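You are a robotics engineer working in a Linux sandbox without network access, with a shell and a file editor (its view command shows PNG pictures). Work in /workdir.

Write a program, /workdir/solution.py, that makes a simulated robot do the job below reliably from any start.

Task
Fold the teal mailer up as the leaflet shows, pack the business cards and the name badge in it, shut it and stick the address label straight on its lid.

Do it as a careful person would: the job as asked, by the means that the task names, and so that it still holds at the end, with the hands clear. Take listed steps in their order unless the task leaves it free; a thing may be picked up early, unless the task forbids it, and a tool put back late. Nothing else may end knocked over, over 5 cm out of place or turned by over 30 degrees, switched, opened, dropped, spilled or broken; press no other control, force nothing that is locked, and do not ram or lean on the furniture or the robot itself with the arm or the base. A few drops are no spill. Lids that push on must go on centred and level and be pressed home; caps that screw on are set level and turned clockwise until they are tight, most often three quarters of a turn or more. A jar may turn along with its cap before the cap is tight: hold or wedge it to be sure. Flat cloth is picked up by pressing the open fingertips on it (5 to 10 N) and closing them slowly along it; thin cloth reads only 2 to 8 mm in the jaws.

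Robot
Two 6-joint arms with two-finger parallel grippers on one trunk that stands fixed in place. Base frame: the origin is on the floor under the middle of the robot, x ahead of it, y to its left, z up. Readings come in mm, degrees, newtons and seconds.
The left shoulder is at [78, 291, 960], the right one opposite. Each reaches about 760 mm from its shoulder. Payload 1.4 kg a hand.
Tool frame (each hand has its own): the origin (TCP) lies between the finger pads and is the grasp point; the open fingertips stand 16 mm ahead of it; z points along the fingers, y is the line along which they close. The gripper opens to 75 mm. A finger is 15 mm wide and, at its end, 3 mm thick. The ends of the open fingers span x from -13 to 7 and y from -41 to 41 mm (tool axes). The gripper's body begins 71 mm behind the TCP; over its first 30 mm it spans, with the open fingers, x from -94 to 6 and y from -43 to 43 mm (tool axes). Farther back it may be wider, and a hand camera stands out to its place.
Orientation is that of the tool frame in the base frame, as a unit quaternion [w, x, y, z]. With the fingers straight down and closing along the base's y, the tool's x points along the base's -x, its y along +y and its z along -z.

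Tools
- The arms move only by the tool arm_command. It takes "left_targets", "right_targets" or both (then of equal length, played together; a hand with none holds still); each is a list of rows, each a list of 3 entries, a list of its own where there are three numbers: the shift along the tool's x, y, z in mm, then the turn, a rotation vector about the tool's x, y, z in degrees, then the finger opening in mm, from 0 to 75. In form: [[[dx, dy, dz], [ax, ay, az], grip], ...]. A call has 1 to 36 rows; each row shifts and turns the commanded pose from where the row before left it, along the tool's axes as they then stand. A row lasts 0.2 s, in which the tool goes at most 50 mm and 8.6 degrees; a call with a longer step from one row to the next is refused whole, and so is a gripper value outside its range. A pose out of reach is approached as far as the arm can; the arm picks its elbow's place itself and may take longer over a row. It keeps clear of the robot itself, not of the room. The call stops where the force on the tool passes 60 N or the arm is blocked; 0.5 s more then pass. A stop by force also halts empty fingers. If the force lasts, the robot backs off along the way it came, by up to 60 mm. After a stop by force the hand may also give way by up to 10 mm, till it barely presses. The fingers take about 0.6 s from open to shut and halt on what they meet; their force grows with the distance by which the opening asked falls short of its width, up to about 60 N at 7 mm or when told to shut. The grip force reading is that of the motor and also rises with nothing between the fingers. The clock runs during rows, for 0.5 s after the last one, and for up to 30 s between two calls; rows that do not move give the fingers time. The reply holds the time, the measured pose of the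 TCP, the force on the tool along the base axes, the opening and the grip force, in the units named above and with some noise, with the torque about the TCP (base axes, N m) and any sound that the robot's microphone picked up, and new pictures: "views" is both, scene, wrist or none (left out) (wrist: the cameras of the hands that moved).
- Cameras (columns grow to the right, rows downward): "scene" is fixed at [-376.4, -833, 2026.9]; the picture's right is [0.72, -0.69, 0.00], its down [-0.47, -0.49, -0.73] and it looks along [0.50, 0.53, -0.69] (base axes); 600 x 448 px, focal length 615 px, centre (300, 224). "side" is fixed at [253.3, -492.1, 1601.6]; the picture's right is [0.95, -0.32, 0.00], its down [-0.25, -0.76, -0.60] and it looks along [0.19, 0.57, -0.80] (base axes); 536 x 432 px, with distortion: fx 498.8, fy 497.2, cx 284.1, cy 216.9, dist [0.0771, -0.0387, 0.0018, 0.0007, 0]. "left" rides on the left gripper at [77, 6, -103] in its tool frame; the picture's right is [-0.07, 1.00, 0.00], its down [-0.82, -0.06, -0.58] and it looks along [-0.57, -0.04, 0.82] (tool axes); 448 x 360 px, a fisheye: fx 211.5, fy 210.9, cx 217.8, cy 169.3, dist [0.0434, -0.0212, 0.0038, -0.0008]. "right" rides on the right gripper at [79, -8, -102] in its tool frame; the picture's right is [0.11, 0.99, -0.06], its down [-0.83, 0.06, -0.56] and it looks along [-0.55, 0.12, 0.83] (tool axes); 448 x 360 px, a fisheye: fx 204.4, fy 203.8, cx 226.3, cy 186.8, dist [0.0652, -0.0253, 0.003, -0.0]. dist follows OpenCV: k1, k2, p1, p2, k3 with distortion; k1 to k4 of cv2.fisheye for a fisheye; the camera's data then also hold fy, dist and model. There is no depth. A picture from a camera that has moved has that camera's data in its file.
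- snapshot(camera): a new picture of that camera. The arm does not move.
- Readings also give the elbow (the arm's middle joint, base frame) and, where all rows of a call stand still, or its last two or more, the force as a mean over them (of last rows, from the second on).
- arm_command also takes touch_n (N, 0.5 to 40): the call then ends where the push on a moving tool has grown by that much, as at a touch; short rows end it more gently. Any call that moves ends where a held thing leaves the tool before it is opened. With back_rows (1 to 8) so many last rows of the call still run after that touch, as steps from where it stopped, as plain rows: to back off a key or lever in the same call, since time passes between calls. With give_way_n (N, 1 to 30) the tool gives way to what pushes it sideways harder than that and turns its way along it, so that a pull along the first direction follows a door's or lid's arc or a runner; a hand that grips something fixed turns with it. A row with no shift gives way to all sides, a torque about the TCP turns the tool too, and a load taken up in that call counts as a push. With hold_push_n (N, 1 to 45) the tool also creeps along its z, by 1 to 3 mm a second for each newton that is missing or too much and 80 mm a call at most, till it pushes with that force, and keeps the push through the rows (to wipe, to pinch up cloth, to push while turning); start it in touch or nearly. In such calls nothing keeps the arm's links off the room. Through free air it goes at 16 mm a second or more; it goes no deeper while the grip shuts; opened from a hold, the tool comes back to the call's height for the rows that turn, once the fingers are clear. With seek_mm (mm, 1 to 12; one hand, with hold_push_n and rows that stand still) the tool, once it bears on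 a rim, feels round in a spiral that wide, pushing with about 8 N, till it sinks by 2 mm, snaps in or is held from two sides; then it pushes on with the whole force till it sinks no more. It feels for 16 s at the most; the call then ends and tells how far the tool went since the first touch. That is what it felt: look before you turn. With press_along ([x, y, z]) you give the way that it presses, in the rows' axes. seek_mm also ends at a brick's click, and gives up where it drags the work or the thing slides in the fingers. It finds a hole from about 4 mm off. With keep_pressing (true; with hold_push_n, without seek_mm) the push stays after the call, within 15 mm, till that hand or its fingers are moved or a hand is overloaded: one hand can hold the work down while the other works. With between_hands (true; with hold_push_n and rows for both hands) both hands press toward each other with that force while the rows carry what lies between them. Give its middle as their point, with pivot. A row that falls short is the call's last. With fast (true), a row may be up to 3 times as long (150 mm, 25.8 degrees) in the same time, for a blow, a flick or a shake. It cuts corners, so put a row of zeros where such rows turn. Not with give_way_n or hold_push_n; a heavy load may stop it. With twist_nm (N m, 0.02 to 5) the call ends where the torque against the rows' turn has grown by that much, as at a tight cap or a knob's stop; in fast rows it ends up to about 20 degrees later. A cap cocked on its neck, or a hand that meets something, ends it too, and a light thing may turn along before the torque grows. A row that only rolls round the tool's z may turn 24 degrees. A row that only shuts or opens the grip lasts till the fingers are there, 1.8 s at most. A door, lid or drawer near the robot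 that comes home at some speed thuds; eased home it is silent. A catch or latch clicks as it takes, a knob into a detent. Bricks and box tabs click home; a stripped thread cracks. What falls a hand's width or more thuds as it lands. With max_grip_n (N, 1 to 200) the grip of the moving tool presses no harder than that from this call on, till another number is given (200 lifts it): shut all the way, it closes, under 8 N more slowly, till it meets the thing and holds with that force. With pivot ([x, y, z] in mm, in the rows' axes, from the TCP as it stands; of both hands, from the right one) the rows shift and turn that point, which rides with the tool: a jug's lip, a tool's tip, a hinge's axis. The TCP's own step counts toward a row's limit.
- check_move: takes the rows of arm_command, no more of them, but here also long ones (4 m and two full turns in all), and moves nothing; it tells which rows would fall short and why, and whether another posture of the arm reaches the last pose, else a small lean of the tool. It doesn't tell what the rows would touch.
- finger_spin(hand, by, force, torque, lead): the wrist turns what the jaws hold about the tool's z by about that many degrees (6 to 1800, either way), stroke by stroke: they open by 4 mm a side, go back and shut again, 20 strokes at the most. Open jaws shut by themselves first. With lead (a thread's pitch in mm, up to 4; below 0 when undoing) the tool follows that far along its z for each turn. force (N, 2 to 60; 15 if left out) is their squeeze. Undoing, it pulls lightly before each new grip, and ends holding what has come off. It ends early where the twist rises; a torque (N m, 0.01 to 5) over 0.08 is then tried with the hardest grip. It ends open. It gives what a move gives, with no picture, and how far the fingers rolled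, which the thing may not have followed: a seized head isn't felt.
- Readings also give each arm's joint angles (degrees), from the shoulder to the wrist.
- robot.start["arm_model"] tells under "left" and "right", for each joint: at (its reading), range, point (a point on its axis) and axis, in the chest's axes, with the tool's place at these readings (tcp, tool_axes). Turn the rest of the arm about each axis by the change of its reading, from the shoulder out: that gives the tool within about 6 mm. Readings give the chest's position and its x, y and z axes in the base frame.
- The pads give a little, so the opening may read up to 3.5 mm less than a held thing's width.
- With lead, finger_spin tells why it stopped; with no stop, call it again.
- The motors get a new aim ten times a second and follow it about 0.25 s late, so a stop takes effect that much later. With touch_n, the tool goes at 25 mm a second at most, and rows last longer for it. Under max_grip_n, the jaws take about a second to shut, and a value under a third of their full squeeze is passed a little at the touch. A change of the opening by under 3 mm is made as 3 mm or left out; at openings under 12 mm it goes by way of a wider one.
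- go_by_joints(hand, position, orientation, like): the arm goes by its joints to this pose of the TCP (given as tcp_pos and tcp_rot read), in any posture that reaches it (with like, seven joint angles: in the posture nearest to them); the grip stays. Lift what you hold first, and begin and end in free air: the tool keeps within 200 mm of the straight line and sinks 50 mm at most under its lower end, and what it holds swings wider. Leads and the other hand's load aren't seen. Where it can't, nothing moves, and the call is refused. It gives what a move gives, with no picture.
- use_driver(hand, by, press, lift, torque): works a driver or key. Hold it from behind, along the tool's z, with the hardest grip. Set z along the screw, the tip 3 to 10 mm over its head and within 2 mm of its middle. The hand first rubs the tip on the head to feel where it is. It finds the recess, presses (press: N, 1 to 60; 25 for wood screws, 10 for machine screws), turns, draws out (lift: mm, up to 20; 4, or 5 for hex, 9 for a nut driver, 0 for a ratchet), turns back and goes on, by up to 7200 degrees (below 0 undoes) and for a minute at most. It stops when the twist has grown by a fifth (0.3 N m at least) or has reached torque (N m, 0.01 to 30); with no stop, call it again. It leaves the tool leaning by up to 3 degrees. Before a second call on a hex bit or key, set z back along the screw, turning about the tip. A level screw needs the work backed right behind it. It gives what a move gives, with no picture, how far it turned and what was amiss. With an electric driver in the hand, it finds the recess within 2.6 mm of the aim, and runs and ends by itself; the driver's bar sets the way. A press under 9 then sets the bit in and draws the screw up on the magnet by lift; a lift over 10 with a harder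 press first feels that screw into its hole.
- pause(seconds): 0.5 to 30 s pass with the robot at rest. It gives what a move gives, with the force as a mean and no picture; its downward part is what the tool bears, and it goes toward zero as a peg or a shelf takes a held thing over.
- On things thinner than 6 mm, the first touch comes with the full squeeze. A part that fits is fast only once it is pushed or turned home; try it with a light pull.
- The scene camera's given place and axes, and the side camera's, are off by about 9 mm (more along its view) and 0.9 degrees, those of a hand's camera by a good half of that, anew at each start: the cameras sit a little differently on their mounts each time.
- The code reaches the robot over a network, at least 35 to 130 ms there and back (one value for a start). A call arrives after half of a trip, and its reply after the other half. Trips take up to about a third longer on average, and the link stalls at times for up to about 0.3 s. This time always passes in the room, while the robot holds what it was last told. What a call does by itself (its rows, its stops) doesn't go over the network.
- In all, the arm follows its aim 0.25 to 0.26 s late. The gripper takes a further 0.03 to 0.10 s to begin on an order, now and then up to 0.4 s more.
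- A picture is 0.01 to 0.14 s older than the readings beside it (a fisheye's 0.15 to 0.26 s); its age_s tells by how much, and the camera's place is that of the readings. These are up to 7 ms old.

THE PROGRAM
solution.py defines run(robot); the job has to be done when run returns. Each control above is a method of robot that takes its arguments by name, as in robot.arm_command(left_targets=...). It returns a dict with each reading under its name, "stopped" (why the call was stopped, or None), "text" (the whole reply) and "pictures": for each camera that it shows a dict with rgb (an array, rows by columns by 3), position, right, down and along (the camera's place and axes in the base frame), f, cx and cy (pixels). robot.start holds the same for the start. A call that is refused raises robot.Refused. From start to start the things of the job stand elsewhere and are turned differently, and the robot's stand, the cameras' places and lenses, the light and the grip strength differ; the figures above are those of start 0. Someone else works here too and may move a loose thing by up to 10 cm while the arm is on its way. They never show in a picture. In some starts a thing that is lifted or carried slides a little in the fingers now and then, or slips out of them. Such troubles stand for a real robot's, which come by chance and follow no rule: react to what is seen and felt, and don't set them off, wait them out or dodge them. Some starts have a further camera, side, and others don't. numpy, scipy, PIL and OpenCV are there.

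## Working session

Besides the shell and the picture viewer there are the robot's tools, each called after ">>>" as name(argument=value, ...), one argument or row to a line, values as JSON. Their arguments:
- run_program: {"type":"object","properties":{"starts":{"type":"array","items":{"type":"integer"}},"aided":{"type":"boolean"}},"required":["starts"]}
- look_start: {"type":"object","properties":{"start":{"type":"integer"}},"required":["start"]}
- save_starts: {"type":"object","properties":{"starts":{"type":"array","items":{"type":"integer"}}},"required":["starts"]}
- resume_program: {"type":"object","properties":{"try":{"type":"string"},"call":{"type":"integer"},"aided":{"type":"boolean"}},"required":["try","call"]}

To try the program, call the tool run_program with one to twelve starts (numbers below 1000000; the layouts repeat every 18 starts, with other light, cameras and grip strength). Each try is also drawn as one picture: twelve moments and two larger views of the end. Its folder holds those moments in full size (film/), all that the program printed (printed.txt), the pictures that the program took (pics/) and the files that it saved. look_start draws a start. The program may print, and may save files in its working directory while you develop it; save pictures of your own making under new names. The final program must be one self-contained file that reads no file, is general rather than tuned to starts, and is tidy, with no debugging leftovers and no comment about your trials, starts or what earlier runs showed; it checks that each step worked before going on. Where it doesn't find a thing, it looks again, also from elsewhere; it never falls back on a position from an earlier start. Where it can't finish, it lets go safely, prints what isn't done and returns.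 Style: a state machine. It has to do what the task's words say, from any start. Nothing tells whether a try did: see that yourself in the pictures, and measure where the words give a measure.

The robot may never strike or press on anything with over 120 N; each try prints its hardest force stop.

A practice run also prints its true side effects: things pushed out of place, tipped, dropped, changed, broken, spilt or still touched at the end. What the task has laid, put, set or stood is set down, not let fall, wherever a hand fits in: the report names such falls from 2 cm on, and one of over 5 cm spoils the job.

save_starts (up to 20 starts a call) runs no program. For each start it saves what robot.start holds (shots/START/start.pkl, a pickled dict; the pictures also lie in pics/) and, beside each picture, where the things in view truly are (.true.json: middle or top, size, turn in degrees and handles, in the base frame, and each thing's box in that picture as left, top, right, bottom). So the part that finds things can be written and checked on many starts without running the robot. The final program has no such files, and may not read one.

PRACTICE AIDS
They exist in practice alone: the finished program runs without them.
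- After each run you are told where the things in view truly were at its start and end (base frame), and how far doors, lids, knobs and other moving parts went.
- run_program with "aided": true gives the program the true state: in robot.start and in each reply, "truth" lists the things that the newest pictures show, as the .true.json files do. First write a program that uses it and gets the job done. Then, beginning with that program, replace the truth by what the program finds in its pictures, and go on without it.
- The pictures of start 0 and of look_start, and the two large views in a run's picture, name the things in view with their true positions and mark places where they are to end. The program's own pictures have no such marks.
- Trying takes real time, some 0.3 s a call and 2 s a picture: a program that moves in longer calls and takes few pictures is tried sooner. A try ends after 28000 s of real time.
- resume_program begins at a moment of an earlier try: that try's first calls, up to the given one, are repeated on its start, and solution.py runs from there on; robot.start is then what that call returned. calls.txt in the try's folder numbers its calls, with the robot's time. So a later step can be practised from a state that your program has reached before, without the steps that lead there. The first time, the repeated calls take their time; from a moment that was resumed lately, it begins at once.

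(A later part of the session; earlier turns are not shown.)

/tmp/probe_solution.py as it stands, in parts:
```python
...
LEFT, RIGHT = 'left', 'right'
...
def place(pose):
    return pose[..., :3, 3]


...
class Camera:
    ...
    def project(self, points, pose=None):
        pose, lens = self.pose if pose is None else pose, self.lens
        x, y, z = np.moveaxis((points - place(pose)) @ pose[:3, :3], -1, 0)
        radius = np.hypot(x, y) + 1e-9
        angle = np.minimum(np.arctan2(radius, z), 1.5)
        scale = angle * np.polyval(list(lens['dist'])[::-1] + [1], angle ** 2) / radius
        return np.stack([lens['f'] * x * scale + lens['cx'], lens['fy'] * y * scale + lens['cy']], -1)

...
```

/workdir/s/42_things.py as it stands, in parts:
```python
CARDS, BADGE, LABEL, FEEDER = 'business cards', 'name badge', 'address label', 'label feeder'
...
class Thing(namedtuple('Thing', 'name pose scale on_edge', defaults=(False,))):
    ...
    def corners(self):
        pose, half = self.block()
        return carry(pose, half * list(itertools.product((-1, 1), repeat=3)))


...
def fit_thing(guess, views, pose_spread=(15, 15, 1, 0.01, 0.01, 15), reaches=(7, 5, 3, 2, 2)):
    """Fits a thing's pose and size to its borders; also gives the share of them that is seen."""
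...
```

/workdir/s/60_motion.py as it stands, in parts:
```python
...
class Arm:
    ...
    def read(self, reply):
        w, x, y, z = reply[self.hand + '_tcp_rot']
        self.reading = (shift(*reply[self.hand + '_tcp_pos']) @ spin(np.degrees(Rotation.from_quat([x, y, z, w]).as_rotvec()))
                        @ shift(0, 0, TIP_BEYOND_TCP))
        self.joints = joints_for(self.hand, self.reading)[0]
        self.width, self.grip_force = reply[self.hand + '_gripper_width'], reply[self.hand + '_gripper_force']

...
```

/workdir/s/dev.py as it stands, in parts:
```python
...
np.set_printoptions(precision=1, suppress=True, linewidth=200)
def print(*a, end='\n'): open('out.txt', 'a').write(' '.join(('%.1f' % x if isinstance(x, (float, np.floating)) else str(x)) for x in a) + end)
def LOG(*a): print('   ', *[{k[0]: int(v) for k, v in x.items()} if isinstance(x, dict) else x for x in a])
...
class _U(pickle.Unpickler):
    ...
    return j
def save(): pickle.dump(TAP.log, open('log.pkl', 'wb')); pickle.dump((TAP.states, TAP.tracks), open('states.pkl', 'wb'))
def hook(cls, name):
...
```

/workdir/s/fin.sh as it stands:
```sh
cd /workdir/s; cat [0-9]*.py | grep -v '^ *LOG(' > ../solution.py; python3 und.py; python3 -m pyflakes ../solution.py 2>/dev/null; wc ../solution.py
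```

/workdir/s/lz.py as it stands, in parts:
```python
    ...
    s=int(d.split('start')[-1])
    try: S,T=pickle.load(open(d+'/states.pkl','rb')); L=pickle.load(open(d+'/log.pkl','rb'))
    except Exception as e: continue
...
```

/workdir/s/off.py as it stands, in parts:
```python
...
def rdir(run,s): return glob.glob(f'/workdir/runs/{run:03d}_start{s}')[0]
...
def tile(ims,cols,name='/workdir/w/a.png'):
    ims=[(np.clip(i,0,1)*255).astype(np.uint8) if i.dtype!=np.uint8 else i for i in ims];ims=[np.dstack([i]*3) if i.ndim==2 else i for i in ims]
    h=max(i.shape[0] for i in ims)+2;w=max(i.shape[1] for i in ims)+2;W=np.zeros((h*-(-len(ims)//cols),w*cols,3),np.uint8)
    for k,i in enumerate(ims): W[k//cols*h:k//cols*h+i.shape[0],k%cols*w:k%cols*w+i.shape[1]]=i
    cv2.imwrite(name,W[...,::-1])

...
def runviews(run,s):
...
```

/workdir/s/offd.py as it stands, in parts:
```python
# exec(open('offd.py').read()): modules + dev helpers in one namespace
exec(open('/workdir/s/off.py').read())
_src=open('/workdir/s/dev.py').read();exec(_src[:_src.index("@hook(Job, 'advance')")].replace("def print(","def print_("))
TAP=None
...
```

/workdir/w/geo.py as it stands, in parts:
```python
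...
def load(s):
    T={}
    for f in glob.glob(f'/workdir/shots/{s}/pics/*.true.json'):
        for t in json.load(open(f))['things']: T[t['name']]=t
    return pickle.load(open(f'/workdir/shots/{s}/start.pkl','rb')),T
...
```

>>> run_program(
  starts=[54008,54010,36004,5406,720015,5414,276,275],
)

```text
start 54008: the program ran to its end; ended at 1584 s after 668 calls; force stops 0; side effects: none; picture: runs/174_start54008/film.png
truly, at the start (base frame, mm): teal mailer middle [408.0, 144.0, 758.0], turned -35.0 degrees; business cards middle [542.0, -75.0, 765.0], turned 25.0 degrees; teal mailer inside top [410.0, 147.0, 759.0], turned -35.0 degrees; name badge middle [529.0, -215.0, 765.0], turned -134.0 degrees; address label middle [547.0, 438.0, 832.0], turned -70.0 degrees; teal mailer left outer wall middle [302.0, 219.0, 758.0], turned to 0.0 degrees (shut 90.0, open 0.0); teal mailer left wall top middle [276.0, 237.0, 758.0], turned to 0.0 degrees (shut 90.0, open 0.0); teal mailer left back ear middle [355.0, 282.0, 758.0], turned to 0.0 degrees (shut 90.0, open 0.0); teal mailer left inner wall middle [251.0, 255.0, 758.0], turned to 0.0 degrees (shut 90.0, open 0.0); teal mailer left front ear middle [260.0, 147.0, 758.0], turned to -0.0 degrees (shut 90.0, open 0.0); teal mailer back wall middle [456.0, 213.0, 758.0], turned to -0.0 degrees (shut 90.0, open 0.0); teal mailer front wall middle [360.0, 76.0, 758.0], turned to 0.0 degrees (shut 90.0, open 0.0); teal mailer left lid wing middle [412.0, 348.0, 758.0], turned to 0.0 degrees (shut 90.0, open 0.0); name slat middle [489.0, -407.0, 774.0], turned -78.0 degrees; teal mailer lid middle [504.0, 281.0, 758.0], turned to -0.0 degrees (shut 90.0, open 0.0); name slat middle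 [527.0, -399.0, 774.0], turned -78.0 degrees
truly, at the end (base frame, mm): teal mailer middle [492.0, -64.0, 758.0], turned -92.0 degrees; business cards middle [494.0, -99.0, 767.0], turned -1.0 degrees; teal mailer inside top [496.0, -65.0, 759.0], turned -92.0 degrees; name badge middle [498.0, -27.0, 767.0], turned 179.0 degrees; address label middle [494.0, -80.0, 815.0], turned -90.0 degrees; name slat middle [489.0, -407.0, 774.0], turned -78.0 degrees; name slat middle [527.0, -399.0, 774.0], turned -78.0 degrees; teal mailer right wall top middle [489.0, -163.0, 815.0], turned to 95.7 degrees (shut 90.0, open 0.0); teal mailer right front ear middle [458.0, -162.0, 785.0], turned to 89.5 degrees (shut 90.0, open 0.0); name slat middle [565.0, -390.0, 774.0], turned -78.0 degrees; teal mailer right outer wall middle [489.0, -165.0, 787.0], turned to 89.6 degrees (shut 90.0, open 0.0); teal mailer right inner wall middle [489.0, -160.0, 787.0], turned to 83.6 degrees (shut 90.0, open 0.0); teal mailer right lid wing middle [489.0, -152.0, 792.0], turned to 102.8 degrees (shut 90.0, open 0.0); slat holder middle [583.0, -386.0, 764.0], turned -78.0 degrees; teal mailer right back ear middle [520.0, -164.0, 785.0], turned to 89.5 degrees (shut 90.0, open 0.0); name slat middle [602.0, -382.0, 774.0], turned -78.0 degrees
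truly, parts that move: teal mailer left outer wall turns from 90 (shut) to 0 (open) degrees: 0 at the start, 0 to 90.5 on the way, 89.6 at the end; teal mailer left wall top turns from 90 (shut) to 0 (open) degrees: 0 at the start, -0.2 to 102.9 on the way, 96.2 at the end; teal mailer left back ear turns from 90 (shut) to 0 (open) degrees: 0 at the start, -29.1 to 151.6 on the way, 89.5 at the end; teal mailer left inner wall turns from 90 (shut) to 0 (open) degrees: 0 at the start, 0 to 106.9 on the way, 83.3 at the end; teal mailer left front ear turns from 90 (shut) to 0 (open) degrees: -0 at the start, -21.7 to 163.6 on the way, 89.5 at the end; teal mailer back wall turns from 90 (shut) to 0 (open) degrees: -0 at the start, -0 to 152.9 on the way, 90.8 at the end; teal mailer front wall turns from 90 (shut) to 0 (open) degrees: 0 at the start, 0 to 146.8 on the way, 89.4 at the end; teal mailer left lid wing turns from 90 (shut) to 0 (open) degrees: 0 at the start, 0 to 172 on the way, 102.8 at the end

start 54010: the program ran to its end; ended at 1655 s after 698 calls; force stops 0; side effects: none; picture: runs/174_start54010/film.png
truly, at the start (base frame, mm): teal mailer middle [409.0, 124.0, 760.0], turned -37.0 degrees; business cards middle [565.0, -170.0, 769.0], turned 87.0 degrees; teal mailer inside top [411.0, 127.0, 761.0], turned -37.0 degrees; name badge middle [460.0, -226.0, 767.0], turned -128.0 degrees; address label middle [327.0, 411.0, 835.0], turned -78.0 degrees; teal mailer left wall top middle [279.0, 220.0, 760.0], turned to 0.0 degrees (shut 90.0, open 0.0); teal mailer left outer wall middle [305.0, 201.0, 760.0], turned to 0.0 degrees (shut 90.0, open 0.0); teal mailer left back ear middle [360.0, 263.0, 760.0],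 turned to 0.0 degrees (shut 90.0, open 0.0); teal mailer left inner wall middle [255.0, 238.0, 760.0], turned to 0.0 degrees (shut 90.0, open 0.0); name slat middle [398.0, -453.0, 776.0], turned -86.0 degrees; name slat middle [435.0, -450.0, 776.0], turned -86.0 degrees; teal mailer left front ear middle [261.0, 130.0, 760.0], turned to -0.0 degrees (shut 90.0, open 0.0); teal mailer left lid wing middle [418.0, 327.0, 760.0], turned to 0.0 degrees (shut 90.0, open 0.0); label feeder middle [370.0, 421.0, 797.0], turned -78.0 degrees; teal mailer back wall middle [459.0, 191.0, 760.0], turned to -0.0 degrees (shut 90.0, open 0.0); name slat middle [471.0, -448.0, 776.0], turned -86.0 degrees
truly, at the end (base frame, mm): teal mailer middle [422.0, -45.0, 760.0], turned -88.0 degrees; business cards middle [429.0, -80.0, 771.0], turned 3.0 degrees; teal mailer inside top [426.0, -45.0, 761.0], turned -88.0 degrees; name badge middle [433.0, -7.0, 769.0], turned -177.0 degrees; address label middle [423.0, -61.0, 818.0], turned -86.0 degrees; label feeder middle [370.0, 421.0, 797.0], turned -78.0 degrees; name slat middle [398.0, -453.0, 776.0], turned -86.0 degrees; name slat middle [435.0, -450.0, 776.0], turned -86.0 degrees; name slat middle [471.0, -448.0, 776.0], turned -86.0 degrees; slat holder middle [489.0, -447.0, 766.0], turned -86.0 degrees; name slat middle [508.0, -446.0, 776.0], turned -86.0 degrees; teal mailer right wall top middle [426.0, -143.0, 818.0], turned to 91.8 degrees (shut 90.0, open 0.0); teal mailer right front ear middle [395.0, -145.0, 788.0], turned to 89.5 degrees (shut 90.0, open 0.0); name slat middle [544.0, -443.0, 776.0], turned -86.0 degrees; teal mailer right outer wall middle [426.0, -146.0, 790.0], turned to 89.5 degrees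 (shut 90.0, open 0.0); teal mailer right inner wall middle [426.0, -141.0, 790.0], turned to 87.5 degrees (shut 90.0, open 0.0)
truly, parts that move: teal mailer left wall top turns from 90 (shut) to 0 (open) degrees: 0 at the start, 0 to 103.1 on the way, 92.6 at the end; teal mailer left outer wall turns from 90 (shut) to 0 (open) degrees: 0 at the start, 0 to 90.5 on the way, 89.5 at the end; teal mailer left back ear turns from 90 (shut) to 0 (open) degrees: 0 at the start, -28.6 to 151 on the way, 89.5 at the end; teal mailer left inner wall turns from 90 (shut) to 0 (open) degrees: 0 at the start, 0 to 108.9 on the way, 86.7 at the end; teal mailer left front ear turns from 90 (shut) to 0 (open) degrees: -0 at the start, -18.5 to 163.3 on the way, 89.5 at the end; teal mailer left lid wing turns from 90 (shut) to 0 (open) degrees: 0 at the start, -1.5 to 172 on the way, 102.8 at the end; teal mailer back wall turns from 90 (shut) to 0 (open) degrees: -0 at the start, -0.1 to 152.8 on the way, 90.7 at the end; teal mailer front wall turns from 90 (shut) to 0 (open) degrees: 0 at the start, 0 to 145.8 on the way, 89.7 at the end

start 36004: the program ran to its end; ended at 1703 s after 734 calls; force stops 0; side effects: none; picture: runs/174_start36004/film.png
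truly, at the start (base frame, mm): teal mailer middle [520.0, 123.0, 744.0], turned 138.0 degrees; business cards middle [620.0, -277.0, 753.0], turned 52.0 degrees; teal mailer inside top [518.0, 120.0, 745.0], turned 138.0 degrees; name badge middle [436.0, -241.0, 751.0], turned -79.0 degrees; address label middle [640.0, 306.0, 818.0], turned -50.0 degrees; teal mailer tuck flap middle [356.0, -61.0, 744.0], turned to -0.0 degrees (shut 90.0, open 0.0); teal mailer lid middle [409.0, -1.0, 744.0], turned to -0.0 degrees (shut 90.0, open 0.0); teal mailer right lid wing middle [323.0, 73.0, 744.0], turned to 0.0 degrees (shut 90.0, open 0.0); teal mailer left lid wing middle [494.0, -78.0, 744.0], turned to 0.0 degrees (shut 90.0, open 0.0); teal mailer back wall middle [464.0, 60.0, 744.0], turned to -0.0 degrees (shut 90.0, open 0.0); teal mailer right back ear middle [374.0, 143.0, 744.0], turned to 0.0 degrees (shut 90.0, open 0.0); teal mailer left back ear middle [557.0, -20.0, 744.0], turned to 0.0 degrees (shut 90.0, open 0.0); teal mailer right inner wall middle [377.0, 251.0, 744.0], turned to 0.0 degrees (shut 90.0, open 0.0); teal mailer right wall top middle [400.0, 230.0, 744.0], turned to 0.0 degrees (shut 90.0, open 0.0); teal mailer right front ear middle [483.0, 266.0, 744.0], turned to -0.0 degrees (shut 90.0, open 0.0); teal mailer right outer wall middle [423.0, 210.0, 744.0], turned to 0.0 degrees (shut 90.0, open 0.0)
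truly, at the end (base frame, mm): teal mailer middle [461.0, -58.0, 744.0], turned -81.0 degrees; business cards middle [468.0, -93.0, 755.0], turned 8.0 degrees; teal mailer inside top [465.0, -57.0, 745.0], turned -81.0 degrees; name badge middle [466.0, -19.0, 753.0], turned 8.0 degrees; address label middle [462.0, -75.0, 801.0], turned -81.0 degrees; name slat middle [517.0, -468.0, 760.0], turned -83.0 degrees; teal mailer right wall top middle [476.0, -155.0, 802.0], turned to 95.6 degrees (shut 90.0, open 0.0); teal mailer right front ear middle [445.0, -160.0, 772.0], turned to 89.5 degrees (shut 90.0, open 0.0); teal mailer right outer wall middle [476.0, -157.0, 773.0], turned to 89.6 degrees (shut 90.0, open 0.0); name slat middle [555.0, -463.0, 760.0], turned -83.0 degrees; teal mailer right inner wall middle [475.0, -152.0, 773.0], turned to 83.7 degrees (shut 90.0, open 0.0); teal mailer right lid wing middle [474.0, -144.0, 779.0], turned to 102.9 degrees (shut 90.0, open 0.0); teal mailer right back ear middle [506.0, -150.0, 771.0], turned to 89.5 degrees (shut 90.0, open 0.0); name slat middle [593.0, -458.0, 760.0], turned -83.0 degrees; teal mailer front wall middle [406.0, -66.0, 773.0], turned to 89.6 degrees (shut 90.0, open 0.0); teal mailer tuck flap middle [408.0, -66.0, 772.0], turned to 88.0 degrees (shut 90.0, open 0.0)
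truly, parts that move: teal mailer tuck flap turns from 90 (shut) to 0 (open) degrees: -0 at the start, -0 to 114 on the way, 88 at the end; teal mailer lid turns from 90 (shut) to 0 (open) degrees: -0 at the start, -2.6 to 91.5 on the way, 91.5 at the end; teal mailer right lid wing turns from 90 (shut) to 0 (open) degrees: 0 at the start, -1 to 172 on the way, 102.9 at the end; teal mailer left lid wing turns from 90 (shut) to 0 (open) degrees: 0 at the start, 0 to 172 on the way, 102.9 at the end; teal mailer back wall turns from 90 (shut) to 0 (open) degrees: -0 at the start, -0 to 152.3 on the way, 90.7 at the end; teal mailer right back ear turns from 90 (shut) to 0 (open) degrees: 0 at the start, -27.6 to 158.6 on the way, 89.5 at the end; teal mailer left back ear turns from 90 (shut) to 0 (open) degrees: 0 at the start, -27.6 to 151.4 on the way, 89.5 at the end; teal mailer right inner wall turns from 90 (shut) to 0 (open) degrees: 0 at the start, 0 to 105.5 on the way, 83.7 at the end

start 5406: the program ran to its end; ended at 1456 s after 623 calls; force stops 0; side effects: none; picture: runs/174_start5406/film.png
truly, at the start (base frame, mm): teal mailer middle [439.0, -60.0, 758.0], turned -130.0 degrees; business cards middle [591.0, -393.0, 766.0], turned -166.0 degrees; teal mailer inside top [442.0, -62.0, 759.0], turned -130.0 degrees; name badge middle [403.0, -350.0, 765.0], turned 94.0 degrees; address label middle [585.0, 241.0, 832.0], turned -94.0 degrees; teal mailer front wall middle [375.0, -5.0, 758.0], turned to 0.0 degrees (shut 90.0, open 0.0); teal mailer right front ear middle [297.0, -100.0, 758.0], turned to -0.0 degrees (shut 90.0, open 0.0); teal mailer right inner wall middle [315.0, -206.0, 758.0], turned to 0.0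 degrees (shut 90.0, open 0.0); teal mailer right wall top middle [335.0, -183.0, 758.0], turned to 0.0 degrees (shut 90.0, open 0.0); teal mailer right outer wall middle [355.0, -159.0, 758.0], turned to 0.0 degrees (shut 90.0, open 0.0); teal mailer left front ear middle [455.0, 87.0, 758.0], turned to -0.0 degrees (shut 90.0, open 0.0); teal mailer right back ear middle [423.0, -206.0, 758.0], turned to 0.0 degrees (shut 90.0, open 0.0); teal mailer right lid wing middle [494.0, -255.0, 758.0], turned to 0.0 degrees (shut 90.0, open 0.0); teal mailer left outer wall middle [523.0, 40.0, 758.0], turned to 0.0 degrees (shut 90.0, open 0.0); teal mailer back wall middle [503.0, -114.0, 758.0], turned to -0.0 degrees (shut 90.0, open 0.0); teal mailer left wall top middle [543.0, 64.0, 758.0], turned to 0.0 degrees (shut 90.0, open 0.0)
truly, at the end (base frame, mm): teal mailer middle [482.0, -87.0, 758.0], turned -101.0 degrees; business cards middle [478.0, -125.0, 768.0], turned 169.0 degrees; teal mailer inside top [486.0, -88.0, 759.0], turned -101.0 degrees; name badge middle [501.0, -54.0, 767.0], turned 169.0 degrees; address label middle [477.0, -103.0, 815.0], turned -100.0 degrees; name slat middle [298.0, -567.0, 773.0], turned -103.0 degrees; name slat middle [333.0, -575.0, 773.0], turned -103.0 degrees; teal mailer right wall top middle [464.0, -184.0, 815.0], turned to 95.5 degrees (shut 90.0, open 0.0); name slat middle [368.0, -584.0, 773.0], turned -103.0 degrees; teal mailer right front ear middle [433.0, -178.0, 785.0], turned to 89.5 degrees (shut 90.0, open 0.0); name slat middle [403.0, -592.0, 773.0], turned -103.0 degrees; slat holder middle [386.0, -588.0, 763.0], turned -103.0 degrees; teal mailer right outer wall middle [463.0, -186.0, 787.0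], turned to 89.6 degrees (shut 90.0, open 0.0); teal mailer right inner wall middle [464.0, -181.0, 787.0], turned to 83.7 degrees (shut 90.0, open 0.0); teal mailer right lid wing middle [465.0, -173.0, 792.0], turned to 103.0 degrees (shut 90.0, open 0.0); name slat middle [438.0, -600.0, 773.0], turned -103.0 degrees
truly, parts that move: teal mailer front wall turns from 90 (shut) to 0 (open) degrees: 0 at the start, 0 to 147 on the way, 89.4 at the end; teal mailer right front ear turns from 90 (shut) to 0 (open) degrees: -0 at the start, -22 to 155.8 on the way, 89.5 at the end; teal mailer right inner wall turns from 90 (shut) to 0 (open) degrees: 0 at the start, -0.1 to 105.5 on the way, 83.7 at the end; teal mailer right wall top turns from 90 (shut) to 0 (open) degrees: 0 at the start, -0.1 to 103.5 on the way, 95.5 at the end; teal mailer right outer wall turns from 90 (shut) to 0 (open) degrees: 0 at the start, 0 to 90.5 on the way, 89.6 at the end; teal mailer left front ear turns from 90 (shut) to 0 (open) degrees: -0 at the start, -22 to 146.7 on the way, 89.5 at the end; teal mailer right back ear turns from 90 (shut) to 0 (open) degrees: 0 at the start, -29.7 to 152 on the way, 89.5 at the end; teal mailer right lid wing turns from 90 (shut) to 0 (open) degrees: 0 at the start, -6.5 to 172 on the way, 103 at the end

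start 720015: the program ran to its end; ended at 1603 s after 687 calls; force stops 0; side effects: none; picture: runs/174_start720015/film.png
truly, at the start (base frame, mm): teal mailer middle [376.0, -91.0, 743.0], turned -120.0 degrees; business cards middle [537.0, -317.0, 752.0], turned 100.0 degrees; teal mailer inside top [379.0, -93.0, 744.0], turned -120.0 degrees; name badge middle [382.0, -400.0, 750.0], turned 74.0 degrees; address label middle [638.0, 219.0, 818.0], turned -99.0 degrees; teal mailer right wall top middle [295.0, -231.0, 743.0], turned to -0.0 degrees (shut 90.0, open 0.0); teal mailer right inner wall middle [279.0, -257.0, 743.0], turned to -0.0 degrees (shut 90.0, open 0.0); teal mailer right outer wall middle [310.0, -204.0, 743.0], turned to 0.0 degrees (shut 90.0, open 0.0); teal mailer right back ear middle [385.0, -239.0, 743.0], turned to 0.0 degrees (shut 90.0, open 0.0); teal mailer front wall middle [304.0, -49.0, 743.0], turned to -0.0 degrees (shut 90.0, open 0.0); teal mailer left front ear middle [367.0, 56.0, 743.0], turned to -0.0 degrees (shut 90.0, open 0.0); teal mailer right front ear middle [243.0, -156.0, 743.0], turned to 0.0 degrees (shut 90.0, open 0.0); teal mailer right lid wing middle [464.0, -275.0, 743.0], turned to 0.0 degrees (shut 90.0, open 0.0); teal mailer back wall middle [448.0, -134.0, 743.0], turned to -0.0 degrees (shut 90.0, open 0.0); teal mailer left outer wall middle [441.0, 21.0, 743.0], turned to -0.0 degrees (shut 90.0, open 0.0); teal mailer left wall top middle [457.0, 48.0, 743.0], turned to -0.0 degrees (shut 90.0, open 0.0)
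truly, at the end (base frame, mm): teal mailer middle [479.0, -78.0, 743.0], turned -98.0 degrees; business cards middle [481.0, -114.0, 753.0], turned 173.0 degrees; name badge middle [491.0, -41.0, 752.0], turned 173.0 degrees; address label middle [473.0, -93.0, 800.0], turned -96.0 degrees; teal mailer right wall top middle [466.0, -176.0, 801.0], turned to 95.6 degrees (shut 90.0, open 0.0); name slat middle [277.0, -596.0, 758.0], turned -100.0 degrees; name slat middle [312.0, -602.0, 758.0], turned -100.0 degrees; teal mailer right front ear middle [435.0, -172.0, 771.0], turned to 89.5 degrees (shut 90.0, open 0.0); name slat middle [347.0, -609.0, 758.0], turned -100.0 degrees; teal mailer right outer wall middle [466.0, -178.0, 772.0], turned to 89.6 degrees (shut 90.0, open 0.0); teal mailer right inner wall middle [467.0, -173.0, 772.0], turned to 83.7 degrees (shut 90.0, open 0.0); teal mailer right lid wing middle [467.0, -165.0, 778.0], turned to 102.9 degrees (shut 90.0, open 0.0); name slat middle [383.0, -615.0, 758.0], turned -100.0 degrees; slat holder middle [365.0, -612.0, 749.0], turned -100.0 degrees; teal mailer right back ear middle [496.0, -180.0, 770.0], turned to 89.5 degrees (shut 90.0, open 0.0); name slat middle [418.0, -622.0, 758.0], turned -100.0 degrees
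truly, parts that move: teal mailer right wall top turns from 90 (shut) to 0 (open) degrees: -0 at the start, -0.3 to 103.3 on the way, 95.6 at the end; teal mailer right inner wall turns from 90 (shut) to 0 (open) degrees: -0 at the start, -0.2 to 104.7 on the way, 83.7 at the end; teal mailer right outer wall turns from 90 (shut) to 0 (open) degrees: 0 at the start, 0 to 90.5 on the way, 89.6 at the end; teal mailer right back ear turns from 90 (shut) to 0 (open) degrees: 0 at the start, -40.4 to 155 on the way, 89.5 at the end; teal mailer front wall turns from 90 (shut) to 0 (open) degrees: -0 at the start, -0 to 145.6 on the way, 89.4 at the end; teal mailer left front ear turns from 90 (shut) to 0 (open) degrees: -0 at the start, -18 to 145.5 on the way, 89.5 at the end; teal mailer right front ear turns from 90 (shut) to 0 (open) degrees: 0 at the start, -18 to 148.2 on the way, 89.5 at the end; teal mailer right lid wing turns from 90 (shut) to 0 (open) degrees: 0 at the start, -1.4 to 172 on the way, 102.9 at the end

start 5414: the program ran to its end; ended at 1509 s after 652 calls; force stops 0; side effects: none; picture: runs/174_start5414/film.png
truly, at the start (base frame, mm): teal mailer middle [430.0, 113.0, 756.0], turned -64.0 degrees; business cards middle [660.0, -127.0, 764.0], turned -126.0 degrees; teal mailer inside top [433.0, 115.0, 757.0], turned -64.0 degrees; name badge middle [467.0, -204.0, 764.0], turned 119.0 degrees; address label middle [570.0, 458.0, 831.0], turned -102.0 degrees; teal mailer right front ear middle [409.0, -33.0, 756.0], turned to -0.0 degrees (shut 90.0, open 0.0); teal mailer front wall middle [354.0, 77.0, 756.0], turned to 0.0 degrees (shut 90.0, open 0.0); teal mailer left front ear middle [302.0,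 188.0, 756.0], turned to -0.0 degrees (shut 90.0, open 0.0); teal mailer left outer wall middle [373.0, 230.0, 756.0], turned to 0.0 degrees (shut 90.0, open 0.0); teal mailer left wall top middle [360.0, 258.0, 756.0], turned to 0.0 degrees (shut 90.0, open 0.0); teal mailer left inner wall middle [346.0, 286.0, 756.0], turned to 0.0 degrees (shut 90.0, open 0.0); teal mailer right outer wall middle [486.0, -4.0, 756.0], turned to 0.0 degrees (shut 90.0, open 0.0); teal mailer right wall top middle [500.0, -32.0, 756.0], turned to 0.0 degrees (shut 90.0, open 0.0); teal mailer right inner wall middle [513.0, -60.0, 756.0], turned to 0.0 degrees (shut 90.0, open 0.0); teal mailer left back ear middle [451.0, 259.0, 756.0], turned to 0.0 degrees (shut 90.0, open 0.0); teal mailer back wall middle [505.0, 149.0, 756.0], turned to -0.0 degrees (shut 90.0, open 0.0)
truly, at the end (base frame, mm): teal mailer middle [450.0, 52.0, 756.0], turned -84.0 degrees; business cards middle [463.0, 20.0, 766.0], turned -173.0 degrees; teal mailer inside top [454.0, 52.0, 757.0], turned -84.0 degrees; name badge middle [455.0, 93.0, 766.0], turned 7.0 degrees; address label middle [452.0, 33.0, 814.0], turned -81.0 degrees; teal mailer left wall top middle [439.0, 150.0, 814.0], turned to 95.8 degrees (shut 90.0, open 0.0); name slat middle [533.0, -349.0, 774.0], turned -76.0 degrees; teal mailer left front ear middle [409.0, 146.0, 784.0], turned to 89.5 degrees (shut 90.0, open 0.0); teal mailer left outer wall middle [439.0, 152.0, 786.0], turned to 89.6 degrees (shut 90.0, open 0.0); teal mailer left inner wall middle [440.0, 147.0, 786.0], turned to 83.5 degrees (shut 90.0, open 0.0); teal mailer left lid wing middle [440.0, 139.0, 791.0], turned to 102.9 degrees (shut 90.0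, open 0.0); teal mailer left back ear middle [470.0, 153.0, 784.0], turned to 89.5 degrees (shut 90.0, open 0.0); name slat middle [572.0, -339.0, 774.0], turned -76.0 degrees; label feeder middle [613.0, 449.0, 793.0], turned -102.0 degrees; name slat middle [611.0, -329.0, 774.0], turned -76.0 degrees; teal mailer lid middle [451.0, 52.0, 812.0], turned to 91.5 degrees (shut 90.0, open 0.0)
truly, parts that move: teal mailer right front ear turns from 90 (shut) to 0 (open) degrees: -0 at the start, -21.4 to 146.3 on the way, 89.5 at the end; teal mailer front wall turns from 90 (shut) to 0 (open) degrees: 0 at the start, 0 to 146.7 on the way, 89.7 at the end; teal mailer left front ear turns from 90 (shut) to 0 (open) degrees: -0 at the start, -21.4 to 155 on the way, 89.5 at the end; teal mailer left outer wall turns from 90 (shut) to 0 (open) degrees: 0 at the start, 0 to 90.5 on the way, 89.6 at the end; teal mailer left wall top turns from 90 (shut) to 0 (open) degrees: 0 at the start, -0.2 to 103.8 on the way, 95.8 at the end; teal mailer left inner wall turns from 90 (shut) to 0 (open) degrees: 0 at the start, 0 to 104.4 on the way, 83.5 at the end; teal mailer right outer wall turns from 90 (shut) to 0 (open) degrees: 0 at the start, 0 to 90.5 on the way, 89.6 at the end; teal mailer right wall top turns from 90 (shut) to 0 (open) degrees: 0 at the start, 0 to 102.9 on the way, 95.6 at the end

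start 276: the program ran to its end; ended at 1383 s after 571 calls; force stops 0; side effects: none; picture: runs/174_start276/film.png
truly, at the start (base frame, mm): teal mailer middle [439.0, -60.0, 758.0], turned -130.0 degrees; business cards middle [591.0, -393.0, 766.0], turned -166.0 degrees; teal mailer inside top [442.0, -62.0, 759.0], turned -130.0 degrees; name badge middle [403.0, -350.0, 765.0], turned 94.0 degrees; address label middle [585.0, 241.0, 832.0], turned -94.0 degrees; teal mailer front wall middle [375.0, -5.0, 758.0], turned to 0.0 degrees (shut 90.0, open 0.0); teal mailer right front ear middle [297.0, -100.0, 758.0], turned to -0.0 degrees (shut 90.0, open 0.0); teal mailer right inner wall middle [315.0, -206.0, 758.0], turned to 0.0 degrees (shut 90.0, open 0.0); teal mailer right wall top middle [335.0, -183.0, 758.0], turned to 0.0 degrees (shut 90.0, open 0.0); teal mailer right outer wall middle [355.0, -159.0, 758.0], turned to 0.0 degrees (shut 90.0, open 0.0); teal mailer right back ear middle [423.0, -206.0, 758.0], turned to 0.0 degrees (shut 90.0, open 0.0); teal mailer left front ear middle [455.0, 87.0, 758.0], turned to -0.0 degrees (shut 90.0, open 0.0); teal mailer right lid wing middle [494.0, -255.0, 758.0], turned to 0.0 degrees (shut 90.0, open 0.0); teal mailer left outer wall middle [523.0, 40.0, 758.0], turned to 0.0 degrees (shut 90.0, open 0.0); teal mailer back wall middle [503.0, -114.0, 758.0], turned to -0.0 degrees (shut 90.0, open 0.0); teal mailer left wall top middle [543.0, 64.0, 758.0], turned to 0.0 degrees (shut 90.0, open 0.0)
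truly, at the end (base frame, mm): teal mailer middle [479.0, -105.0, 758.0], turned -98.0 degrees; business cards middle [480.0, -141.0, 768.0], turned 172.0 degrees; teal mailer inside top [483.0, -105.0, 759.0], turned -98.0 degrees; address label middle [472.0, -122.0, 815.0], turned -98.0 degrees; name slat middle [298.0, -567.0, 773.0], turned -103.0 degrees; name slat middle [333.0, -575.0, 773.0], turned -103.0 degrees; teal mailer right wall top middle [466.0, -203.0, 816.0], turned to 95.7 degrees (shut 90.0, open 0.0); name slat middle [368.0, -584.0, 773.0], turned -103.0 degrees; teal mailer right front ear middle [435.0, -198.0, 785.0], turned to 89.5 degrees (shut 90.0, open 0.0); teal mailer right outer wall middle [465.0, -205.0, 787.0], turned to 89.6 degrees (shut 90.0, open 0.0); teal mailer right inner wall middle [466.0, -200.0, 787.0], turned to 83.6 degrees (shut 90.0, open 0.0); name slat middle [403.0, -592.0, 773.0], turned -103.0 degrees; slat holder middle [386.0, -588.0, 763.0], turned -103.0 degrees; teal mailer right lid wing middle [467.0, -192.0, 793.0], turned to 102.8 degrees (shut 90.0, open 0.0); teal mailer right back ear middle [496.0, -207.0, 785.0], turned to 89.5 degrees (shut 90.0, open 0.0); name slat middle [438.0, -600.0, 773.0], turned -103.0 degrees
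truly, parts that move: teal mailer front wall turns from 90 (shut) to 0 (open) degrees: 0 at the start, 0 to 147.3 on the way, 89.7 at the end; teal mailer right front ear turns from 90 (shut) to 0 (open) degrees: -0 at the start, -23 to 145.1 on the way, 89.5 at the end; teal mailer right inner wall turns from 90 (shut) to 0 (open) degrees: 0 at the start, 0 to 105.4 on the way, 83.6 at the end; teal mailer right wall top turns from 90 (shut) to 0 (open) degrees: 0 at the start, -0.1 to 103.4 on the way, 95.7 at the end; teal mailer right outer wall turns from 90 (shut) to 0 (open) degrees: 0 at the start, 0 to 90.5 on the way, 89.6 at the end; teal mailer right back ear turns from 90 (shut) to 0 (open) degrees: 0 at the start, -26.8 to 156.5 on the way, 89.5 at the end; teal mailer left front ear turns from 90 (shut) to 0 (open) degrees: -0 at the start, -23 to 148.6 on the way, 89.5 at the end; teal mailer right lid wing turns from 90 (shut) to 0 (open) degrees: 0 at the start, -1 to 172 on the way, 102.8 at the end

start 275: the program ran to its end; ended at 1600 s after 659 calls; force stops 0; side effects: none; picture: runs/174_start275/film.png
truly, at the start (base frame, mm): teal mailer middle [428.0, 38.0, 754.0], turned -95.0 degrees; business cards middle [471.0, -292.0, 762.0], turned 172.0 degrees; teal mailer inside top [432.0, 38.0, 755.0], turned -95.0 degrees; name badge middle [328.0, -326.0, 761.0], turned 157.0 degrees; address label middle [622.0, 307.0, 828.0], turned -91.0 degrees; teal mailer left front ear middle [358.0, 168.0, 754.0], turned to -0.0 degrees (shut 90.0, open 0.0); teal mailer right front ear middle [334.0, -76.0, 754.0], turned to -0.0 degrees (shut 90.0, open 0.0); teal mailer front wall middle [345.0, 46.0, 754.0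], turned to 0.0 degrees (shut 90.0, open 0.0); teal mailer right inner wall middle [410.0, -153.0, 754.0], turned to 0.0 degrees (shut 90.0, open 0.0); teal mailer right wall top middle [413.0, -122.0, 754.0], turned to 0.0 degrees (shut 90.0, open 0.0); teal mailer right outer wall middle [416.0, -91.0, 754.0], turned to 0.0 degrees (shut 90.0, open 0.0); teal mailer left outer wall middle [440.0, 168.0, 754.0], turned to 0.0 degrees (shut 90.0, open 0.0); teal mailer left wall top middle [443.0, 199.0, 754.0], turned to 0.0 degrees (shut 90.0, open 0.0); teal mailer left inner wall middle [446.0, 229.0, 754.0], turned to 0.0 degrees (shut 90.0, open 0.0); teal mailer right back ear middle [498.0, -92.0, 754.0], turned to 0.0 degrees (shut 90.0, open 0.0); teal mailer left back ear middle [522.0, 152.0, 754.0], turned to 0.0 degrees (shut 90.0, open 0.0)
truly, at the end (base frame, mm): teal mailer middle [492.0, -48.0, 754.0], turned -89.0 degrees; business cards middle [499.0, -80.0, 764.0], turned -179.0 degrees; teal mailer inside top [496.0, -48.0, 755.0], turned -89.0 degrees; name badge middle [500.0, -8.0, 763.0], turned -179.0 degrees; address label middle [491.0, -64.0, 811.0], turned -89.0 degrees; name slat middle [329.0, -491.0, 770.0], turned -100.0 degrees; name slat middle [366.0, -498.0, 770.0], turned -100.0 degrees; name slat middle [403.0, -504.0, 770.0], turned -100.0 degrees; name slat middle [440.0, -510.0, 770.0], turned -100.0 degrees; slat holder middle [421.0, -507.0, 760.0], turned -100.0 degrees; name slat middle [476.0, -517.0, 770.0], turned -100.0 degrees; name slat middle [513.0, -523.0, 770.0], turned -100.0 degrees; teal mailer right wall top middle [493.0, -146.0, 812.0], turned to 94.4 degrees (shut 90.0, open 0.0); teal mailer right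 front ear middle [462.0, -147.0, 782.0], turned to 89.5 degrees (shut 90.0, open 0.0); teal mailer right outer wall middle [493.0, -149.0, 783.0], turned to 89.6 degrees (shut 90.0, open 0.0); teal mailer right inner wall middle [493.0, -143.0, 783.0], turned to 84.9 degrees (shut 90.0, open 0.0)
truly, parts that move: teal mailer left front ear turns from 90 (shut) to 0 (open) degrees: -0 at the start, -18.7 to 160.2 on the way, 89.5 at the end; teal mailer right front ear turns from 90 (shut) to 0 (open) degrees: -0 at the start, -18.7 to 149.8 on the way, 89.5 at the end; teal mailer front wall turns from 90 (shut) to 0 (open) degrees: 0 at the start, 0 to 145.8 on the way, 89.5 at the end; teal mailer right inner wall turns from 90 (shut) to 0 (open) degrees: 0 at the start, 0 to 124.5 on the way, 84.9 at the end; teal mailer right wall top turns from 90 (shut) to 0 (open) degrees: 0 at the start, 0 to 95.2 on the way, 94.4 at the end; teal mailer right outer wall turns from 90 (shut) to 0 (open) degrees: 0 at the start, 0 to 90.5 on the way, 89.6 at the end; teal mailer left outer wall turns from 90 (shut) to 0 (open) degrees: 0 at the start, 0 to 90.5 on the way, 89.6 at the end; teal mailer left wall top turns from 90 (shut) to 0 (open) degrees: 0 at the start, -0.2 to 103 on the way, 96.1 at the end
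```

```bash
cd /workdir/runs; for d in 174_*; do echo "== $d"; grep -h "^[a-z_]*: \|^Not\|askew\|stand by\|Error" $d/out.txt | tr '\n' ';'; echo; done
```

```text
== 174_start275
fold_sides: the right hand does not hold what it should;    stand by 116 [27.5  2.7 49.3];    askew 0.4 [15.4 -1.4 59.9];
== 174_start276
    stand by 158 [ 6.6 -1.6 46. ];    askew -0.6 [16.  -4.  59.7];
== 174_start36004
fold_back: the business cards moved;pack: the business cards moved;    stand by 112 [ 11.6 -27.1  45.6];    askew 1.1 [16.6 -1.3 59.9];
== 174_start54008
take_label: the label has stayed on the feeder;    stand by 117 [  8.2 -14.8  47.2];    askew 1.1 [14.5  2.7 60.6];
== 174_start54010
pack: the business cards moved;pack: the business cards moved;pack: the business cards moved;pack: the business cards moved;pack: the business cards moved;    stand by 181 [ -1.3 -17.8  46. ];    askew 2.2 [15.9 -0.4 60.8];
== 174_start5406
    stand by 171 [ 0.4 -4.2 51.2];    askew 1.0 [14.3 -1.2 60.6];
== 174_start5414
    stand by 67 [  4.3 -18.8  55.3];    askew 3.1 [17.2 -0.3 60.3];
== 174_start720015
pack: the name badge moved;    stand by 111 [19.6 11.1 48.6];    askew 2.2 [13.  -3.7 60.8];
```

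```bash
cd /workdir/s; mkdir -p /workdir/bak/174; cp [0-9]*.py /workdir/bak/174/; sh fin.sh; cp ../solution.py /workdir/bak/174/solution_final.py; grep -n "def still_there" -A14 65_eyes.py; grep -n "def find" -A42 65_eyes.py; sed -n 72,98p 42_things.py; awk '/ pack$/{p=1} /settle_items/{p=0} p' /workdir/runs/174_start54010/out.txt | cut -c1-110 | head -60; grep -c "moved$" /workdir/runs/1[3-7]*/out.txt /workdir/runs/1[3-7]*/printed.txt | grep -v ":[012]$"
```

```text
  2710  16795 142414 ../solution.py
149:    def still_there(self, name, hand):
150-        """Whether, seen from where the hand is, a thing lies where it lay before."""
151-        before = self.bench.things[name]
152-        share, thing = fit_thing(before, [self.hands.look(hand)])
153-        return share > 0.45 and norm(place(thing.pose) - place(before.pose)) < 7
154-
155-    def slip_of_label(self, holder):
156-        """How the held label has shifted and turned in the jaws, as the other hand sees it against the lid."""
157-        label, hand = self.hands[holder].held(), OTHER[holder]
158-        finds = [(0.45, label)]
159-        for distance in (200, 240, 220, 270, 250, 300, 330):
160-            pose = self.viewpoint(hand, label.corners(), UP + 0.3 * (label.pose[:3, 2] - [0, SIDE[hand], 0]), distance)
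161-            if pose is None or unit(place(pose @ self.hands[hand].mount - label.pose)) @ label.pose[:3, 2] < 0.55:
162-                continue
163-            self.hands.go(hand, pose, WIDE_OPEN)
132:    def find(self, name, hand):
133-        """A close look at a thing; where it is not, wider looks from other sides."""
134-        top = place(self.bench.things[name].pose)[Z] - self.bench.things[name].size[Z] + LOOKS[name].size[Z]
135-        screens = self.bench.mailer.blocks() if name in ITEMS else ()
136-        for distance, stray in ((210, 0), (320, 0), (320, 0.5), (360, 0.5), (360, 0.8)):
137-            for _ in range(2):
138-                last = place(self.bench.things[name].pose)
139-                direction = UP + 0.3 * unit(SHOULDER[hand] - last) + self.random.normal(0, stray, 3) * [1, 1, 0]
140-                self.aim(hand, self.bench.things[name].face(), direction, distance, screens)
141-                thing = self.spot(name, [self.hands.look(hand)], top)
142-                if thing is None:
143-                    break
144-                if distance == 210 and norm(place(thing.pose) - last) < 40:
145-                    return thing
146-                distance, stray = 210, 0
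147-        raise Setback(f'no {name} to be seen')
148-
149-    def still_there(self, name, hand):
150-        """Whether, seen from where the hand is, a thing lies where it lay before."""
151-        before = self.bench.things[name]
152-        share, thing = fit_thing(before, [self.hands.look(hand)])
153-        return share > 0.45 and norm(place(thing.pose) - place(before.pose)) < 7
154-
155-    def slip_of_label(self, holder):
156-        """How the held label has shifted and turned in the jaws, as the other hand sees it against the lid."""
157-        label, hand = self.hands[holder].held(), OTHER[holder]
158-        finds = [(0.45, label)]
159-        for distance in (200, 240, 220, 270, 250, 300, 330):
160-            pose = self.viewpoint(hand, label.corners(), UP + 0.3 * (label.pose[:3, 2] - [0, SIDE[hand], 0]), distance)
161-            if pose is None or unit(place(pose @ self.hands[hand].mount - label.pose)) @ label.pose[:3, 2] < 0.55:
162-                continue
163-            self.hands.go(hand, pose, WIDE_OPEN)
164-            view = self.hands.look(hand)
165-            finds += [fit_thing(label._replace(pose=label.pose @ shift(-27, 0, 0) @ turn(Z, yaw) @ shift(27, 0, 0)), [view], (6, 6, 3, 5, 5, 8))
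166-                      for yaw in (0, -8, 8, -16, 16, -24, 24)]
167-            if max(share for share, _ in finds) > 0.7:
168-                break
169-        _, seen = max(finds, key=lambda find: find[0])
170-        slip = inv(label.pose) @ seen.pose
171-        LOG('held', len(finds) // 7, '%.2f' % _, place(slip), rotvec_of(slip))
172-        return shift(*place(slip)[:2], 0) @ turn(Z, yaw_of(slip))
173-
174-    def watch(self, unsure=()):
def fit_thing(guess, views, pose_spread=(15, 15, 1, 0.01, 0.01, 15), reaches=(7, 5, 3, 2, 2)):
    """Fits a thing's pose and size to its borders; also gives the share of them that is seen."""
    name, state, thing = guess.name, np.zeros(7), guess
    spread = np.r_[pose_spread, 0.05 if name in ITEMS else 1e-3]
    tints = [{tint: TINTS[tint](view) for tint, *_ in guess.looks.borders} for view in views]
    for reach in reaches:
        rows, misses, tried = [], [], 0
        for (view, images), (tint, inside, x0, x1, y) in itertools.product(zip(views, tints), guess.looks.borders):
            flat, outward = along_edges([(x0, -y), (x1, -y), (x1, y), (x0, y)], 4)
            points, outward = carry(thing.pose, flat * thing.scale), outward @ thing.pose[:3, :3].T
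            if name == BADGE and inside > 0:
                points[((place(view.pose) - points) * outward).sum(1) > 0, Z] -= thing.size[Z]
            pixels, normals, gains = view.across(points, np.cross(thing.pose[:3, 2], outward), outward)
            steps = np.linspace(-1, 1, 21) * max(reach * np.median(norm(gains, axis=1)), 2)
            before, after = (sample(images[tint], pixels[:, None] + (steps[:, None] + d) * normals[:, None], np.nan) for d in (-0.7, 0.7))
            fall = np.nan_to_num(inside * (before - after))
            found, miss = peaks(fall, fall, steps, 0.1)
            levers = points - place(thing.pose)
            rows.append(np.c_[gains, np.radians(np.cross(levers, gains)), (gains * (flat @ thing.pose[:3, :3].T)).sum(1)][found])
            misses.append(miss[found])
            tried += len(points)
        rows, misses = np.vstack(rows), np.concatenate(misses)
        step, _ = robust_step(rows, misses, state, spread, max(reach / 3, 0.8), 2.5)
        state += step
        thing = guess._replace(pose=nudge(guess.pose, state), scale=guess.scale + state[6])
    return (np.abs(misses - rows @ step) < 1.5).sum() / tried, thing

#388 t948 pack
    site 0 (array([395. ,  24. , 761.4]), np.float64(-90.0)) 19.7 [] 1
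    strain 0.0
    leans {'l': 0}
    M 391,25,761/-90 lfe=90 lbe=90
    easiest 180 36.0 0.0
pack: the business cards moved
#405 t982 pack
    M 391,24,761/-90 
    site 0 False 9.6 [9] 2
    easiest 180 36.0 0.0
pack: the business cards moved
#416 t1006 pack
    M 391,24,761/-90 
    site 0 False 9.7 [9] 2
    easiest 180 36.0 0.0
pack: the business cards moved
#427 t1033 pack
    M 391,25,761/-90 
    site 0 (array([395. ,  72. , 761.4]), np.float64(-82.0)) 20.4 [] 1
    strain 0.0
    leans {'l': 0}
    M 390,73,761/-81 
    easiest 180 36.0 0.0
pack: the business cards moved
#447 t1076 pack
    M 390,72,761/-82 
    site 0 False 9.5 [9] 2
    easiest 180 36.0 0.0
pack: the business cards moved
#458 t1103 pack
    M 389,72,761/-82 
    site 0 False 9.6 [9] 2
    easiest 180 36.0 0.0
    g 58.2 0.9
    g 57.3 2.2
    g 57.3 6.3
    grasp -0.7 57.3 6.4
    M 391,71,761/-81 
    M 390,70,761/-81 
#492 t1171 pack
#495 t1178 pack
    site 0 False 12.2 [12] 2
    easiest 0 36.0 0.0
    g 36.5 0.4
    g 36.2 5.4
    grasp -0.7 36.2 4.9
    M 391,70,761/-80 
    M 391,70,761/-81 
#520 t1225 pack
#523 t1233 pack
/workdir/runs/174_start54010/out.txt:5
```

```bash
cd /workdir/s; cat > /tmp/q8.py <<'E'
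exec(open('/workdir/s/off.py').read())
exec(open('/workdir/s/dev.py').read().replace("def print(*a, end","def print_(*a, end").split("def save()")[0])
L,arms,V=runviews(174,54010)
class T: start=L[0][3]
TAP=T
S=pickle.load(open(rdir(174,54010)+'/states.pkl','rb'))[0]
ims=[]
for t,n,st,b in S:
    if n in (405,416,427,447,458):
        j=_U(io.BytesIO(zlib.decompress(b))).load(); th=j.bench.things[CARDS]
        vs=[v for v in V if v.n<=n and v.hand==RIGHT][-2:]
        for v in vs:
            sh,t2=fit_thing(th,[v]); print(n,v.n,place(th.pose),'scale %.3f'%th.scale,'share %.2f'%sh,place(t2.pose-th.pose),'%.3f'%t2.scale)
            if n<420:
                im=cv2.resize(cv2.imread(v.file)[...,::-1],None,fx=2,fy=2).copy()
                px=v.project(th.corners())*2
                for p in px: cv2.circle(im,tuple(np.int32(p)),2,(255,0,0),-1)
                c=np.int32(np.clip(px.mean(0),150,[746,570])); ims.append(im[c[1]-150:c[1]+150,c[0]-150:c[0]+150])
tile(ims,4)
E
python3 /tmp/q8.py
```

```text
Traceback (most recent call last):
  File "/tmp/q8.py", line 3, in <module>
    L,arms,V=runviews(174,54010)
             ~~~~~~~~^^^^^^^^^^^
  File "<string>", line 43, in runviews
  File "<string>", line 1002, in __init__
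  File "<string>", line 427, in __init__
KeyError: 'f'
```

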